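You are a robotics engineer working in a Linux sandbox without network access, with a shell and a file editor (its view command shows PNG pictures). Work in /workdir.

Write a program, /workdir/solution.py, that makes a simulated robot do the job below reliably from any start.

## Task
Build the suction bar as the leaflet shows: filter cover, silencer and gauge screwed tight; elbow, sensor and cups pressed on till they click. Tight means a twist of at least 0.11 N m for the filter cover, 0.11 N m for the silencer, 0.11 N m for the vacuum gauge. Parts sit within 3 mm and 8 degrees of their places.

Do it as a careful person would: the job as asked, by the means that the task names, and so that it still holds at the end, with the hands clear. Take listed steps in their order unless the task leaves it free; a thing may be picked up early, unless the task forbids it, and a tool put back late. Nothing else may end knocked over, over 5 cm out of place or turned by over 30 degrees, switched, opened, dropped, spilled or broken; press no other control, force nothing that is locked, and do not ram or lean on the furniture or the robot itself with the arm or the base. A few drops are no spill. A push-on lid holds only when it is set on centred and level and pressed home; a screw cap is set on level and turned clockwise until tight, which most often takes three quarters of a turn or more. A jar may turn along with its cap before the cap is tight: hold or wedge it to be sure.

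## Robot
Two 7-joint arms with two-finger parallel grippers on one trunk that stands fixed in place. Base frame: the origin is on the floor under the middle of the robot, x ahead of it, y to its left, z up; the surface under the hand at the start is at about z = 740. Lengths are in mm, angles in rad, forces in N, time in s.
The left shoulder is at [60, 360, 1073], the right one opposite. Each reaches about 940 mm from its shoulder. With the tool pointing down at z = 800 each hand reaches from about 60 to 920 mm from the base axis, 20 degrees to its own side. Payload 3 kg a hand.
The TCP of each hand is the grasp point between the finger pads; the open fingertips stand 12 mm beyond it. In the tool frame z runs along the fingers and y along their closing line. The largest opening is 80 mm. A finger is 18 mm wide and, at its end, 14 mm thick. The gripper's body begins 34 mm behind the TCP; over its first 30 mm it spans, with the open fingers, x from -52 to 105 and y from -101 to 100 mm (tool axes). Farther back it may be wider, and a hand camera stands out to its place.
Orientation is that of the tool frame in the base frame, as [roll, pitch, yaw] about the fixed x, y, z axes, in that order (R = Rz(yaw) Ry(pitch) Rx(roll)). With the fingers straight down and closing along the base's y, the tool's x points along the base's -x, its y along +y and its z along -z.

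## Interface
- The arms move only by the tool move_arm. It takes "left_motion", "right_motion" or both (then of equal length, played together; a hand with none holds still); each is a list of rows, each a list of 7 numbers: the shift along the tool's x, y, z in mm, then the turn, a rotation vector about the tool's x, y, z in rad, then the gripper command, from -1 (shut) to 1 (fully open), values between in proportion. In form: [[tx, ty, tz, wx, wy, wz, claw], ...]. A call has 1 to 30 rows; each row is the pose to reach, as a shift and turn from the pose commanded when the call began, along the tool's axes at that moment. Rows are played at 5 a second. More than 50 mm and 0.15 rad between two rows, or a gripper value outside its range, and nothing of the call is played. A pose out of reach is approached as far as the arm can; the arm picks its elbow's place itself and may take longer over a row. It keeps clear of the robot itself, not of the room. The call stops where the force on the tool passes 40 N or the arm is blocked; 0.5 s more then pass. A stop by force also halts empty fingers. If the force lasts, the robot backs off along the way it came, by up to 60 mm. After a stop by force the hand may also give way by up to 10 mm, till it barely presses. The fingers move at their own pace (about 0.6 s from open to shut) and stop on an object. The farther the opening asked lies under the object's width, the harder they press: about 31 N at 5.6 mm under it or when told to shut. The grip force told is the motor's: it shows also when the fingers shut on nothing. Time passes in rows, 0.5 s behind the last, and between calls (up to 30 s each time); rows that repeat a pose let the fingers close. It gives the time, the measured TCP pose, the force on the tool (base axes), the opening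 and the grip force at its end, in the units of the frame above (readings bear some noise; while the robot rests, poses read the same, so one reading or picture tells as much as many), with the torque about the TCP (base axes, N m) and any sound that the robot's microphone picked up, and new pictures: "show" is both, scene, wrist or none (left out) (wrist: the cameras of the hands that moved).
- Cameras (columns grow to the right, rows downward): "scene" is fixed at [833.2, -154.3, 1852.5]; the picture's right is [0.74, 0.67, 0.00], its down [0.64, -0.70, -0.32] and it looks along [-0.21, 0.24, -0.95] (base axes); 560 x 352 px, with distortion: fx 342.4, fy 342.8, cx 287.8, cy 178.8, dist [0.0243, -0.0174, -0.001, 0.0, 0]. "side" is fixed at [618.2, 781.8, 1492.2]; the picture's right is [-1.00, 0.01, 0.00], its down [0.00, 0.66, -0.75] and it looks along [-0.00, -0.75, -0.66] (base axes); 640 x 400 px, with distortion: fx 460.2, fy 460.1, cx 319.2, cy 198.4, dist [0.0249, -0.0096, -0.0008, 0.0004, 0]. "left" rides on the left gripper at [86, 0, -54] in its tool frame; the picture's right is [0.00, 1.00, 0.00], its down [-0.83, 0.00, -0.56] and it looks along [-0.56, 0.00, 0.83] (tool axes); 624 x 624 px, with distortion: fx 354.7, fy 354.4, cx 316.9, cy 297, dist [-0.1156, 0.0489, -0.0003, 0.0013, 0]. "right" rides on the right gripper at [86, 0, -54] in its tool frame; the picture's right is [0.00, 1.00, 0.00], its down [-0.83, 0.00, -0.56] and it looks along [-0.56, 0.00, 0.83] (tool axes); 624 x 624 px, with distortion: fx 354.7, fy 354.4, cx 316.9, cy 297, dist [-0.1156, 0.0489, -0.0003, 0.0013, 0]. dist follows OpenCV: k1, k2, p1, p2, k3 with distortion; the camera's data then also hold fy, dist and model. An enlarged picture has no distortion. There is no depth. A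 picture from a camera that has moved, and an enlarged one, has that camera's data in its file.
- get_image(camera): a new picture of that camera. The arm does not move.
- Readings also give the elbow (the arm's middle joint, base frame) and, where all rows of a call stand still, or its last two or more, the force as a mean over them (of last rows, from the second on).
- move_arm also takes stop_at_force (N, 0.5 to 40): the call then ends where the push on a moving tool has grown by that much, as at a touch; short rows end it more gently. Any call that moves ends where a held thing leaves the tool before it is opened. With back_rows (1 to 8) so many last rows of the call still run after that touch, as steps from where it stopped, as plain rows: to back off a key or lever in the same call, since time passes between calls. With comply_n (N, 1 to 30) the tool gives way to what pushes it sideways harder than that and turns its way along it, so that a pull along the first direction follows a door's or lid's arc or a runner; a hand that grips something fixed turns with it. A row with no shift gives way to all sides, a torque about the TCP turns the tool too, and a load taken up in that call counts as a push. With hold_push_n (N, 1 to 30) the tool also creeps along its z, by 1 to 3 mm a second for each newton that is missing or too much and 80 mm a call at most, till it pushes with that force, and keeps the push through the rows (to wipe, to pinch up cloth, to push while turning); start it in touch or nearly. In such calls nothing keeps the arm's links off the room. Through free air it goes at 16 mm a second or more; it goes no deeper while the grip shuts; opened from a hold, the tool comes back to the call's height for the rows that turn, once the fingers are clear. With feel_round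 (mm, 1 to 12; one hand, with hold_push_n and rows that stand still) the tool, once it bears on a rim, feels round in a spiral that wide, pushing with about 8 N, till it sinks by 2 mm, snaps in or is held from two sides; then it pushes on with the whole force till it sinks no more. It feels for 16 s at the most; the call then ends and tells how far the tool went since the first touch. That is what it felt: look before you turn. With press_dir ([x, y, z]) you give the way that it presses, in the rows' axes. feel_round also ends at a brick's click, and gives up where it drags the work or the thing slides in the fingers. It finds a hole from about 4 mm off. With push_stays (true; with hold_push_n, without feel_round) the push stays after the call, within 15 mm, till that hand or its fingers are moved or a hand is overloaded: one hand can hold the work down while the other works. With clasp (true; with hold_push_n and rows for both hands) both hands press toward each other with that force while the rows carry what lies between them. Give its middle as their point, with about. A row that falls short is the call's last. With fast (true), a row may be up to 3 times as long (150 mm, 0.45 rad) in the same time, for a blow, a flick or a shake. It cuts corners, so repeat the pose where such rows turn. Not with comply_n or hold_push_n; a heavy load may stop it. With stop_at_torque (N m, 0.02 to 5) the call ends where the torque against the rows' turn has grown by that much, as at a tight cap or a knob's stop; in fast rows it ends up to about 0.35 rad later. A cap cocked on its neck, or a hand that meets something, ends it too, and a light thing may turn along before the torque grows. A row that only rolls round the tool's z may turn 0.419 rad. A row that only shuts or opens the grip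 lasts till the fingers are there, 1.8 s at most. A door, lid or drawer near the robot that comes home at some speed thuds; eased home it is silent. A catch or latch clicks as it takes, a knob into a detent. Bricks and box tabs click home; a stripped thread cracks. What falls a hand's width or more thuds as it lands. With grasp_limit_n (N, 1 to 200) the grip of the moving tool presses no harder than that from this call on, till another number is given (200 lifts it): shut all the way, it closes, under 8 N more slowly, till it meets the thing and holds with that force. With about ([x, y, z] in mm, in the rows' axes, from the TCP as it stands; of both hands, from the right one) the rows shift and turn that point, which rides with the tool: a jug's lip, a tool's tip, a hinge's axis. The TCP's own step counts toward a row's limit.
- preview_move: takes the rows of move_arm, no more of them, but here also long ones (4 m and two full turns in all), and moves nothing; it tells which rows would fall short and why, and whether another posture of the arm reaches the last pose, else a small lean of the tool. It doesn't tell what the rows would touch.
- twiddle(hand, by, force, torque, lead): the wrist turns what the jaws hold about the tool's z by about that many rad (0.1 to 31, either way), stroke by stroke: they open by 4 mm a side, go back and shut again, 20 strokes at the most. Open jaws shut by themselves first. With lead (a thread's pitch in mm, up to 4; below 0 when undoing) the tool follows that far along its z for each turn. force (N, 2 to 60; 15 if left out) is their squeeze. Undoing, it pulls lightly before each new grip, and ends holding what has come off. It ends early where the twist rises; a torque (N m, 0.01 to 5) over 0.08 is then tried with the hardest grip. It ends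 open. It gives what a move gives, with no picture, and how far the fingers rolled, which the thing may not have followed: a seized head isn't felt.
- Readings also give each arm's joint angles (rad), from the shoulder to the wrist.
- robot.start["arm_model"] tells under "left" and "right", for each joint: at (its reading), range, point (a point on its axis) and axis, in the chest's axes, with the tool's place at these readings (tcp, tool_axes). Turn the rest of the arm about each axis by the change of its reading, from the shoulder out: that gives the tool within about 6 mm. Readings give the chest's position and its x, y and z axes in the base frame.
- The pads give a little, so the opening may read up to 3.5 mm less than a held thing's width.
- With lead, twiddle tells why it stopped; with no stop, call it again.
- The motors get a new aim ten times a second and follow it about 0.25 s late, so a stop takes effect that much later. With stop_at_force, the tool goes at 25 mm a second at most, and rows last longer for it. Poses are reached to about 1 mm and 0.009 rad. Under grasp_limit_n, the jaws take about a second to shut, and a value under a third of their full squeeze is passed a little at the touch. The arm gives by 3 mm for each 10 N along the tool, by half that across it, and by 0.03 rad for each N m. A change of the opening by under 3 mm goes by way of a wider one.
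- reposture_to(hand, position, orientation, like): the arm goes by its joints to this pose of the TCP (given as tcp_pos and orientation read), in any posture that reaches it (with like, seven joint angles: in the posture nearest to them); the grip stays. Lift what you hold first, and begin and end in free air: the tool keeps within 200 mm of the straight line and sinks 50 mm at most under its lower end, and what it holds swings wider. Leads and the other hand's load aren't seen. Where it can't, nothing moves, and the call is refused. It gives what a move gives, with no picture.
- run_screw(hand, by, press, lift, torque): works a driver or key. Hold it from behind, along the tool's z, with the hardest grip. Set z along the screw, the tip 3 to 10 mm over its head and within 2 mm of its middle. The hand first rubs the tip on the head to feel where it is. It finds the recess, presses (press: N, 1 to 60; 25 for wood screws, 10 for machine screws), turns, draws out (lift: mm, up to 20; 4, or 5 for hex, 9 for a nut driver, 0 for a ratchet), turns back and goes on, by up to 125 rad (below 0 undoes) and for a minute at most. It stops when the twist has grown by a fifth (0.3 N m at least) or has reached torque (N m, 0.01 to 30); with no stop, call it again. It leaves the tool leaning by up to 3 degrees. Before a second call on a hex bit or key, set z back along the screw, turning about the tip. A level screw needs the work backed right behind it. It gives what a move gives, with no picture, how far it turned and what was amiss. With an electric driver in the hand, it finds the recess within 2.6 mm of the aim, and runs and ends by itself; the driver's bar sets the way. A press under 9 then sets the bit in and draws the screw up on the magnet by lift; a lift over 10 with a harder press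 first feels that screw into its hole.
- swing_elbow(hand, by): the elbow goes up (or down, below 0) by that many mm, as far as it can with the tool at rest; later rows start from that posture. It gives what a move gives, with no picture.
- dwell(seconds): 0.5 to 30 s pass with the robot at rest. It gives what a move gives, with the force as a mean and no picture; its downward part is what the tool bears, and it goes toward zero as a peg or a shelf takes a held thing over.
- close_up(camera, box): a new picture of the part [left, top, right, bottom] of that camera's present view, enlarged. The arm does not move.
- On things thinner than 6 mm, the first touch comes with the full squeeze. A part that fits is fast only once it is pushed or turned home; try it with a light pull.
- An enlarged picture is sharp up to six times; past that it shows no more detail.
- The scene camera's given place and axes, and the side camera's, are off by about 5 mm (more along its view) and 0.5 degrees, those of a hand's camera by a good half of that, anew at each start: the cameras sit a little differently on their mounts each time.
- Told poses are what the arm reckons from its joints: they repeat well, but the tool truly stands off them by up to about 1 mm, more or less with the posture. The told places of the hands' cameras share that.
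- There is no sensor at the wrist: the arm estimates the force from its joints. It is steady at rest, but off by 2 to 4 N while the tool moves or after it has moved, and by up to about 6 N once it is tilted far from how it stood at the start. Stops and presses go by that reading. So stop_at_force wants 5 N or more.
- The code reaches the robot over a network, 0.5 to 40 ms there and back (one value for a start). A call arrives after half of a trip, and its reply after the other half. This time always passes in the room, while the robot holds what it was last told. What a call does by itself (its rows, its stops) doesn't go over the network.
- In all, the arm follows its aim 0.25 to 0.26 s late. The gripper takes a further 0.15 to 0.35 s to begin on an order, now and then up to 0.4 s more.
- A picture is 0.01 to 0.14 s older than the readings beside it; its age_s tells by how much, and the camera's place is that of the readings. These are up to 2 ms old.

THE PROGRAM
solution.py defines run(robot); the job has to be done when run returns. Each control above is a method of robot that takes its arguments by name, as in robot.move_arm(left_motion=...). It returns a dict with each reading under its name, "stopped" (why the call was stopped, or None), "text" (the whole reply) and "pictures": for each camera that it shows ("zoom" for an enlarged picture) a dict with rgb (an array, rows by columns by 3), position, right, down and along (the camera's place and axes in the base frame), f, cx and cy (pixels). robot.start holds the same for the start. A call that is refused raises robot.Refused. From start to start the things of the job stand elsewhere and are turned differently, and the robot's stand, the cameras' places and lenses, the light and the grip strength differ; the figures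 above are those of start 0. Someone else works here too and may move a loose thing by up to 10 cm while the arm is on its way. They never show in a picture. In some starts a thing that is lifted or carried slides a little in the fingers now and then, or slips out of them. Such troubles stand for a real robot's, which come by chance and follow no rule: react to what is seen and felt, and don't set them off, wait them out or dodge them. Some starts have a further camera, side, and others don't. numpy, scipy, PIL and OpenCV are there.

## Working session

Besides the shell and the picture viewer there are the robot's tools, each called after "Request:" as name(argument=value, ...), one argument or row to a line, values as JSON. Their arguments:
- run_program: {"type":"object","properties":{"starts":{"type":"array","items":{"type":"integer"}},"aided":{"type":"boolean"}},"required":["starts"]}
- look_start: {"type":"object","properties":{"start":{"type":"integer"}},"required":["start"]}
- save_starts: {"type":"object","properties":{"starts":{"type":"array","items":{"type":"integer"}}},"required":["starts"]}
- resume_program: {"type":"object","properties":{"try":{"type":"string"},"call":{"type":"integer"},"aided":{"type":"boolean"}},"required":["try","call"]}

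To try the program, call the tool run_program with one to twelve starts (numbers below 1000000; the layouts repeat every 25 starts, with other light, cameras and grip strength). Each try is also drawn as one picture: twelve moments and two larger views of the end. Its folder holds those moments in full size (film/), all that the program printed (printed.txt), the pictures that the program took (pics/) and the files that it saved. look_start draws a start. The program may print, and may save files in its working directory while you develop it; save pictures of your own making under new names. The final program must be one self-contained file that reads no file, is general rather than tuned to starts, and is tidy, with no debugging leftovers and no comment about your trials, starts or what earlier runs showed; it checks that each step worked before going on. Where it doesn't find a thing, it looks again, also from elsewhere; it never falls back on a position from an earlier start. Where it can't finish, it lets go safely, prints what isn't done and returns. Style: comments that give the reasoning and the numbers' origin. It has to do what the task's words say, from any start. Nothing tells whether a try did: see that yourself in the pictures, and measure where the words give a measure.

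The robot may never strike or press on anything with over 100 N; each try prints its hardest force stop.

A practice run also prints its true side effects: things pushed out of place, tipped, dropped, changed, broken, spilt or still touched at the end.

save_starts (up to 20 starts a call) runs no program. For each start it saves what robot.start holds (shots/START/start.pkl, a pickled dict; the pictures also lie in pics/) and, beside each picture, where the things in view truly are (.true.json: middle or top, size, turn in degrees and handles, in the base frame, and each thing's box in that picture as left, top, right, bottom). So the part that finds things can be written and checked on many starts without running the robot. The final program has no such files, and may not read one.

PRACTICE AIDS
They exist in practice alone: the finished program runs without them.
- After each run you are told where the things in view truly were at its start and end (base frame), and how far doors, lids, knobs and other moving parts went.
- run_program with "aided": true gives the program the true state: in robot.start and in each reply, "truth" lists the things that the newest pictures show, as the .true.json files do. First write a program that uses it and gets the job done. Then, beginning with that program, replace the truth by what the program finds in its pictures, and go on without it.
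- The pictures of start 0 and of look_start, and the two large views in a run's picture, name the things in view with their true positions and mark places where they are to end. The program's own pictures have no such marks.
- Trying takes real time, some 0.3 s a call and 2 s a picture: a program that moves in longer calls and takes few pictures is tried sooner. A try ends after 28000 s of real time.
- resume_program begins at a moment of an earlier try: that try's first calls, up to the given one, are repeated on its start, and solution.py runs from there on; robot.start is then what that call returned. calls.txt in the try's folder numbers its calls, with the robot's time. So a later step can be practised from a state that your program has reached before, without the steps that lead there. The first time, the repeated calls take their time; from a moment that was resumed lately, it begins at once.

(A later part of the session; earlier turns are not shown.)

View /workdir/start0/pics/000_side.png

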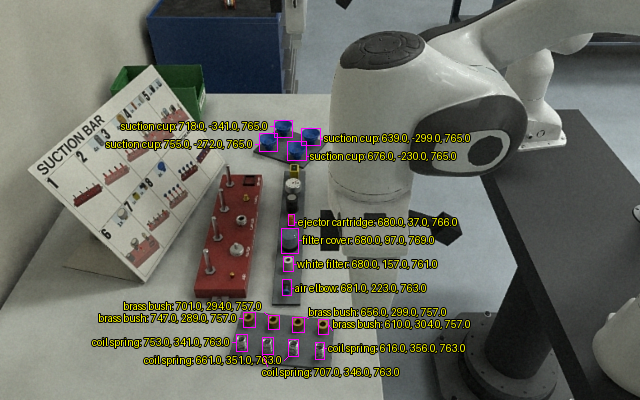

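```bash
cd /workdir && ls runs; ls runs/001* | head -30; ls runs/001*/pics | head -40; cat runs/011_start22/log.txt | cut -c1-190 | sed -n 1,110p
```

```text
003_start0
004_start0
005_start0
006_start0
007_start0
008_start0
009_start0
010_start1
010_start13
010_start16
010_start22
010_start5
010_start9
011_start1
011_start13
011_start16
011_start22
012_start22
013_start22
014_start22
[  1    2.0]      mv l 5 [559.1 480.8 984.2] yaw -2.82 F [-0.3 -0.4  0.7] Mz -0.13 w 79.9 0.1   
[  2    3.5]      mv r 5 [ 640.  -310.2  974. ] yaw -3.14 F [-0.1  0.8  0.3] Mz 0.08 w 79.9 0.0   
[  4    5.4]      mv r 6 [640.8 -80.1 973.6] yaw 3.14 F [ 1.3 -0.3 -0.5] Mz 0.06 w 79.9 0.1   
[  6    9.2]      mv r 16 [739.1   9.6 932.3] yaw -1.05 F [ 1.2  0.9 -0.1] Mz 0.02 w 79.9 0.1   
[  8   12.2]      mv r 12 [706.9  -9.8 918.2] yaw 0.46 F [2.7 0.5 0. ] Mz 0.03 w 79.9 0.1   
[ 10   15.4]      mv r 12 [ 558.1 -480.9  983.2] yaw -0.28 F [1.3 0.5 0. ] Mz 0.03 w 79.9 0.0   
[ 11   16.9]      mv l 5 [640.9 308.9 972.9] yaw 3.14 F [-0.6  1.  -0.2] Mz -0.05 w 79.9 0.0   
[ 13   18.7]      mv l 6 [640.5  80.8 974.9] yaw -3.14 F [ 1.   0.8 -0.3] Mz -0.11 w 79.9 0.1   
[ 15   22.3]      mv l 15 [765.7  93.9 931.8] yaw 1.18 F [0.6 1.7 0.6] Mz -0.01 w 79.9 0.1   
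[ 17   25.4]      mv l 12 [704.5 120.4 918.4] yaw -0.31 F [ 0.4 -0.4 -1.3] Mz -0.02 w 79.9 0.1   
[ 18   25.4]    spot bush 0.1s
[ 18   25.4]    spot filter 1.7s 0.73 [692.4 161.9 746.8] s0 0.25 [976.5  43.7 746.8] s0 0.20 [676.9 -11.7 746.8] s0
[ 18   25.4]    spot ejector cartridge 0.1s 0.68 [675.7  43.2 746.8] s0
[ 18   25.4]    spot filter cover 0.9s 0.78 [683.8 102.1 746.8] s0
[ 18   25.4]    spot silencer 0.9s 0.86 [666.7 -16.8 746.8] s0
[ 18   25.4]    spot gauge 2.3s 0.58 [658.3 -76.2 746.8] s0 0.24 [710.3  46.2 746.8] s0
[ 18   25.4]    spot sensor 0.7s 0.84 [ 649.6 -135.7  746.8] s0
[ 18   25.4]    spot elbow 0.4s
[ 18   25.4]    spot cup 1.1s 0.76 [ 709.2 -283.2  746.8] s0 0.75 [ 780.9 -229.3  746.8] s0 0.72 [ 755.8 -344.9  746.8] s0 0.66 [ 827.7 -291.1  746.8] s0
[ 18   25.4]    spot bush 0.6s 0.80 [825.1 342.9 746.8] s0 0.79 [780.2 334.4 746.8] s0 0.78 [735.1 325.9 746.8] s0 0.64 [869.9 351.1 746.8] s0 0.22 [ 654.5 -121.3  746.8] s0
[ 18   25.4]    spot elbow 1.7s 0.58 [701.7 222.4 746.8] s0
[ 18   25.4] BAR [811.   49.3 738.8] -0.0032 scenery 1333 filter[692.4 161.9 746.8] cartridge[675.7  43.2 746.8] cover[683.8 102.1 746.8] silencer[666.7 -16.8 746.8] gauge[658.3 -76.2 746.8]
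[ 18   25.4] == SEAT 0 spring
[ 19   55.1]      mv l 26 [800.3 337.7 940.5] yaw 3.12 F [ 0.3 -0.3 -0.9] Mz 0.0 w 79.9 0.2   
[ 20   55.1]    spot spring 5.6s 0.55 [859.5 404.8 746.8] s0 0.44 [769.7 387.7 746.8] s0 0.43 [819.  398.4 738.8] s0 0.23 [877.6 413.3 738.8] s0 0.20 [795.2 253.1 738.8] s0
[ 21   55.1]    spot spring 5.9s 0.52 [858.2 403.9 746.8] s0 0.49 [814.9 396.1 746.8] s0 0.43 [769.9 387.6 746.8] s0 0.26 [877.8 413.  738.8] s0
[ 22   55.1]    spot spring 4.6s 0.20 [796.7 254.8 746.8] s0
[ 23   55.1]    spot spring 6.7s 0.52 [859.8 404.6 746.8] s0 0.26 [877.1 412.9 738.8] s0
[ 24   55.1]    spot spring 5.5s
[ 25   55.1]    spot spring 5.4s 0.48 [862.4 405.6 738.8] s0
[ 26   93.5]      mv l 20 [741.5 305.6 926.3] yaw 0.51 F [-0.1  0.   1.2] Mz 0.0 w 79.9 0.0   
[ 27   93.5]    spot spring 3.5s 0.47 [861.1 404.1 746.8] s0 0.45 [724.7 379.1 746.8] s0 0.39 [817.1 400.  738.8] s0 0.24 [732.4 248.7 746.8] s0 0.22 [802.2 252.1 738.8] s0
[ 27   93.5]   PLAN left cost 1.5 [724.7 379.1 771.3] [-150.    6.] w 16.4
[ 28   99.5]      mv l 5 [724.4 379.1 826.1] yaw 0.52 F [1.1 1.2 0.6] Mz -0.14 w 79.9 0.1   
[ 29   99.5]    spot spring 0.4s 0.46 [725.5 377.9 746.8] s0
[ 29   99.5]   RELOC spring True 0.46 [725.5 377.9 746.8] [  0.8  -1.2  -0.   -0.   -0.  -84.7]
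[ 30  101.2]      mv l 3 [725.3 377.4 796.2] yaw 0.52 F [ 0.  -0.7  1.3] Mz -0.06 w 30.0 0.1   
[ 31  102.5]      mv l 1 [724.9 378.3 775.5] yaw 0.53 F [0.8 0.  0.3] Mz 0.13 w 30.0 0.1 {'stop_at_force': 10.0}  
[ 32  103.7]      mv l 1 [724.9 378.3 775.5] yaw 0.53 F [1.1 0.5 1. ] Mz 0.01 w 15.4 25.6   
[ 33  105.3]      mv l 2 [724.3 376.2 799.5] yaw 0.53 F [ 2.   0.6 -0.8] Mz 0.04 w 15.4 26.4   
[ 34  108.6]      mv l 10 [835.6 186.2 882.1] yaw 0.35 F [-0.7  0.5  0.7] Mz -0.04 w 15.4 26.3   
[ 35  108.6]   LBAR q 0.83 [ 0.2  0.7  0.2 -0.   0.  -0. ]
[ 36  108.6]   HELD spring tool d [-0.2  0.3  0.1 -0.  -0.5 -0. ] q 0.73 0.61 0.61 0.57 free [ 0.9  0.1  2.3  0.1  6.3 -0. ]
[ 37  110.0]      mv l 1 [835.2 185.5 866.3] yaw 0.35 F [1.1 0.2 0.9] Mz 0.04 w 15.4 25.6   
[ 38  112.6]      mv l 2 [835.4 186.1 813. ] yaw 0.35 F [1.  0.9 0.9] Mz 0.1 w 15.4 25.7 {'stop_at_force': 14.0}  
[ 38  112.6]   SET short [ 0.2  0.2 11.2] [-160.     6.3]
[ 39  113.7]      mv l 1 [835.3 186.2 812.9] yaw 0.35 F [0.5 0.3 0.8] Mz 0.08 w 22.4 0.1 {'grasp_limit_n': 200}  
[ 40  115.0]      mv l 3 [834.9 186.5 853. ] yaw 0.35 F [-0.7  1.   0.3] Mz -0.14 w 22.4 0.0   
[ 41  115.0]   SEATED spring q 0.73 [ -0.8   0.6  -0.4  -0.1  -0.1 -89.3]
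[ 41  115.0] == SEAT 1 spring
[ 41  115.0]   PLAN left cost 1.9 [769.7 387.7 771.3] [-180.   12.] w 16.4
[ 42  117.8]      mv l 9 [769.  387.3 826.3] yaw 0.00 F [-0.4 -0.9 -0.4] Mz -0.02 w 79.9 0.1   
[ 43  117.8]    spot spring 0.4s 0.44 [770.1 385.8 746.8] s0
[ 43  117.8]   RELOC spring True 0.44 [770.1 385.8 746.8] [ 0.3 -1.9  0.   0.   0.   5.1]
[ 44  119.9]      mv l 3 [769.2 386.1 795.7] yaw 0.00 F [0.5 0.3 0.5] Mz 0.12 w 30.2 0.1   
[ 45  121.2]      mv l 1 [768.9 386.  774.7] yaw -0.00 F [-1.9 -0.2 -0.4] Mz 0.14 w 30.2 0.1 {'stop_at_force': 10.0}  
[ 46  122.3]      mv l 1 [768.8 386.  774.6] yaw -0.00 F [-1.   0.4 -0.8] Mz 0.09 w 15.7 26.3   
[ 47  123.2]      mv l 2 [769.3 385.6 799.8] yaw -0.00 F [ 0.3 -0.1 -0.2] Mz -0.16 w 15.7 26.4   
[ 48  126.2]      mv l 12 [835.   95.3 881.5] yaw -0.35 F [ 0.3 -0.3 -0.9] Mz -0.12 w 15.7 25.8   
[ 49  126.2]   LBAR q 0.83 [ 0.8  0.2  1.1 -0.1  0.1  0. ]
[ 50  126.2]   HELD spring tool d [-0.7 -0.3  0.1 -0.1 -0.8 -0.1] q 0.73 0.64 0.61 0.73 free [-0.6 -0.2 -0.2 -0.2 -1.6 -1.5]
[ 51  127.7]      mv l 1 [834.7  94.6 865.7] yaw -0.34 F [-0.4 -0.2 -0.9] Mz -0.03 w 15.7 26.3   
[ 52  130.3]      mv l 2 [834.9  94.7 813.3] yaw -0.35 F [-0.4  0.5 -0.7] Mz 0.02 w 15.7 25.6 {'stop_at_force': 14.0}  
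[ 52  130.3]   SET short [ 0.1  0.  11.4] [-200.    12.7]
[ 53  131.4]      mv l 1 [835.2  94.9 813.2] yaw -0.35 F [-0.3  0.4  0.2] Mz 0.02 w 22.7 0.1 {'grasp_limit_n': 200}  
[ 54  132.7]      mv l 3 [834.6  94.4 853.2] yaw -0.35 F [-1.   1.  -0.8] Mz -0.11 w 22.7 0.1   
[ 55  132.7]   SEATED spring q 0.71 [ -0.7   0.1   0.    0.1  -0.3 -47.1]
[ 55  132.7] == SEAT 2 spring
[ 55  132.7]   PLAN left cost 3.2 [819.  398.4 763.3] [-180.   24.] w 16.4
[ 56  136.6]      mv l 11 [817.1 398.6 818.3] yaw 0.00 F [-0.1 -1.7 -0.6] Mz -0.03 w 79.9 0.0   
[ 57  136.6]    spot spring 0.3s 0.50 [814.8 395.3 746.8] s0
[ 57  136.6]   RELOC spring True 0.50 [814.8 395.3 746.8] [-4.2 -3.1  8.   0.   0.  48.8]
[ 58  138.6]      mv l 3 [813.8 395.3 796.4] yaw 0.00 F [-0.7  0.   1.1] Mz 0.02 w 30.2 0.1   
[ 59  139.9]      mv l 1 [813.4 395.  775.4] yaw 0.00 F [ 0.   0.5 -0.7] Mz 0.01 w 30.2 0.0 {'stop_at_force': 10.0}  
[ 60  141.1]      mv l 1 [813.3 395.4 775.3] yaw 0.00 F [ 0.9  0.  -0.6] Mz -0.01 w 15.7 25.7   
[ 61  142.0]      mv l 2 [813.4 394.9 800.9] yaw 0.00 F [ 0.  -0.5 -0.3] Mz -0.07 w 15.7 26.1   
[ 62  145.3]      mv l 14 [832.2   4.6 880.9] yaw -0.52 F [ 0.1  0.4 -1.3] Mz 0.04 w 15.7 26.3   
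[ 63  145.3]   LBAR q 0.88 [ 1.   0.4  0.6 -0.  -0.   0. ]
[ 64  145.3]   HELD spring tool d [-0.3 -0.5 -0.2 -0.1 -0.1 -0.2] q 0.67 0.71 0.64 0.54 free [ -6.8  -0.8   4.4   0.4 -22.9   1.8]
[ 65  146.6]      mv l 1 [835.1   5.  866.5] yaw -0.53 F [ 1.2 -0.1 -1. ] Mz -0.07 w 15.7 26.4   
[ 66  149.2]      mv l 2 [833.9   4.4 813.3] yaw -0.52 F [ 0.2 -0.3 -0.1] Mz 0.02 w 15.7 26.2 {'stop_at_force': 14.0}  
[ 66  149.2]   SET short [-0.7 -0.2 11.4] [-210.    23.8]
[ 67  150.4]      mv l 1 [834.1   4.4 813.9] yaw -0.52 F [0.6 1.1 0.4] Mz -0.12 w 22.7 0.0 {'grasp_limit_n': 200}  
[ 68  151.5]      mv l 3 [833.7   4.5 853.7] yaw -0.52 F [ 0.  -0.7 -1.9] Mz -0.14 w 22.7 0.1   
[ 69  151.5]   SEATED spring q 0.69 [ 0.2  0.6 -0.9 -0.7  0.6 -1.6]
[ 69  151.5] == SEAT 3 spring
[ 69  151.5]   PLAN left cost 8.5 [859.5 404.8 771.3] [-190.   42.] w 16.4
[ 70  155.2]      mv l 13 [857.1 405.  826.3] yaw -0.18 F [-0.2 -1.3 -1. ] Mz 0.02 w 79.9 0.1   
[ 71  155.2]    spot spring 0.0s
[ 71  155.2]   RELOC spring False 0.00 [859.5 404.8 746.8] [ 0.  0.  0.  0. -0.  0.]
[ 71  155.2] TROUBLE the spring is no longer where it was
[ 72  156.0]      mv l 1 [857.1 405.  826.4] yaw -0.18 F [-0.5 -1.5 -1.2] Mz -0.01 w 79.9 0.1 {'grasp_limit_n': 200}  
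[ 73  157.0]      mv l 1 [857.  404.6 856.6] yaw -0.17 F [ 1.8 -0.8 -1.8] Mz -0.14 w 79.9 0.1   
[ 73  157.0] == SEAT 3 spring
[ 74  163.1]      mv l 28 [831.5 402.8 938.8] yaw -3.08 F [-0.3  1.5  1.6] Mz 0.0 w 79.9 0.0   
[ 75  163.1]    spot spring 5.2s 0.44 [862.7 405.7 738.8] s0 0.26 [815.1 396.8 738.8] s0
[ 75  163.1]   PLAN left cost 9.1 [862.7 405.7 763.3] [-190.   42.] w 16.4
[ 76  174.7]      mv l 28 [860.2 405.7 817.2] yaw -0.18 F [ 0.9 -0.9 -0.8] Mz -0.01 w 79.9 0.1   
[ 77  174.7]    spot spring 0.0s
[ 77  174.7]   RELOC spring False 0.00 [862.7 405.7 738.8] [ 0.  0.  0. -0.  0.  0.]
[ 77  174.7] TROUBLE the spring is no longer where it was
[ 78  175.4]      mv l 1 [860.2 405.7 817.4] yaw -0.18 F [ 0.3 -1.  -0.4] Mz 0.04 w 79.9 0.1 {'grasp_limit_n': 200}  
[ 79  176.2]      mv l 1 [860.  406.5 846.4] yaw -0.18 F [-0.7 -0.6 -3. ] Mz -0.08 w 79.9 0.0   
[ 79  176.2] == SEAT 3 spring
[ 80  182.3]      mv l 28 [832.6 403.9 940.9] yaw -3.08 F [ 1.2  0.3 -0.7] Mz -0.06 w 79.9 0.1   
[ 81  182.3]    spot spring 5.2s 0.45 [864.2 405.3 738.8] s0 0.22 [818.1 396.6 738.8] s0 0.21 [787.2 348.7 738.8] s0
[ 81  182.3]   PLAN left cost 9.1 [864.2 405.3 763.3] [-190.   42.] w 16.4
[ 82  193.8]      mv l 28 [862.1 405.1 815.4] yaw -0.18 F [ 0.9 -2.4 -3. ] Mz 0.08 w 79.9 0.1   
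[ 83  193.8]    spot spring 0.0s
[ 83  193.8]   RELOC spring False 0.00 [864.2 405.3 738.8] [ 0.  0.  0. -0.  0. -0.]ls: cannot access 'runs/001*': No such file or directory
ls: cannot access 'runs/001*/pics': No such file or directory
```

```bash
cd /workdir && cat tmp/exp2.py; cut -c1-200 runs/014_start22/printed.txt | head -70; ls runs/014_start22; cut -c1-200 runs/014_start22/log.txt | head -70
```

```text
def run(robot):
    np.set_printoptions(precision=2, suppress=True, linewidth=200)
    h=Hand(robot,'left'); L=open('log.txt','w',buffering=1)
    def mv(rows,**k):
        h.reply=robot.move_arm(left_motion=[[float(x) for x in r] for r in rows],**k); return h.reply
    def cover():
        r=robot.get_image(camera='left'); return [(t['yaw'],t['foot_top_z'][0]) for t in r['truth'] if 'cover' in t['name']]
    op=2*44/80-1
    mv([[0]*6+[.4]]); mv([[0,0,-1,0,0,0,.4]]); mv([[*apply(inverse(h.T),[788,132,809]),0,0,0,op]])
    stops=0
    for F,tq,pace,n in [(15,.1,.2,10)]*5+[(15,.1,.1,8),(15,.15,.1,8),(15,.2,.1,8),(15,.3,.1,8),(200,.15,.05,12),(200,.2,.1,8),(200,.3,.1,8),(200,.45,.1,8),(200,.2,.4,3),(200,.7,.1,8),(200,1.5,.2,5)]:
        mv([[0]*6+[-1]],grasp_limit_n=F); a=h.stance[3]; m0=h.reply['left_moment'][2]
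        r=mv([[0,0,0,0,0,pace*(i+1),-1] for i in range(n)],stop_at_torque=tq); d=a-h.stance[3]
        stops+=bool(r['stopped'])
        print(F,tq,pace,'rolled %.2f of %.2f'%(d,pace*n),h.T[:3,3],'M',m0,r['left_moment'][2],r.get('heard'),cover(),r['stopped'] if stops==1 else bool(r['stopped']),file=L)
        mv([[0]*6+[op]]); mv([[0,0,0,0,0,-d*(i+1)/5,op] for i in range(5)])
    mv([[0,0,-45,0,0,0,op]])
calls.txt
film
film.png
log.txt
pics
printed.txt
solution.py
15 0.1 0.2 rolled 2.00 of 2.00 [788.3 131.9 809. ] M 0.06 -0.04 None [(-61.0, 771.0)] False
15 0.1 0.2 rolled 2.00 of 2.00 [788.3 131.8 808.5] M -0.11 -0.09 None [(-175.0, 771.0)] False
15 0.1 0.2 rolled 2.00 of 2.00 [788.5 131.3 808.3] M 0.0 -0.05 None [(70.0, 770.0)] False
15 0.1 0.2 rolled 0.97 of 2.00 [788.3 131.6 808.8] M -0.1 -0.05 None [(15.0, 770.0)] stopped in row 6 (left hand): the torque grew by the amount asked; the commanded pose is now the measured one
15 0.1 0.2 rolled 0.09 of 2.00 [788.7 131.8 808.6] M -0.07 -0.05 None [(10.0, 770.0)] True
15 0.1 0.1 rolled 0.01 of 0.80 [788.4 131.7 808.6] M -0.03 -0.05 None [(9.0, 770.0)] True
15 0.15 0.1 rolled 0.10 of 0.80 [788.4 131.6 808.6] M 0.02 -0.15 None [(6.0, 770.0)] True
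15 0.2 0.1 rolled 0.05 of 0.80 [788.3 131.6 808.8] M -0.01 -0.05 None [(5.0, 770.0)] True
15 0.3 0.1 rolled 0.80 of 0.80 [788.  131.7 808.7] M 0.06 -0.05 None [(3.0, 770.0)] False
200 0.15 0.05 rolled 0.00 of 0.60 [787.9 131.5 808.8] M 0.04 -0.07 None [(3.0, 770.0)] True
200 0.2 0.1 rolled 0.00 of 0.80 [788.  131.6 808.8] M -0.02 -0.1 None [(3.0, 770.0)] True
200 0.3 0.1 rolled 0.02 of 0.80 [787.9 131.6 808.9] M -0.04 -0.14 None [(3.0, 770.0)] True
200 0.45 0.1 rolled 0.46 of 0.80 [787.6 131.6 809.2] M -0.07 -0.08 None [(4.0, 770.0)] True
200 0.2 0.4 rolled 0.07 of 1.20 [788.  131.4 809.8] M 0.03 0.01 None [(15.0, 770.0)] True
200 0.7 0.1 rolled 0.79 of 0.80 [788.3 131.6 810.2] M -0.14 0.13 None [(2.0, 770.0)] False
200 1.5 0.2 rolled 0.99 of 1.00 [788.5 131.4 809.9] M -0.03 0.33 None [(2.0, 770.0)] False
```

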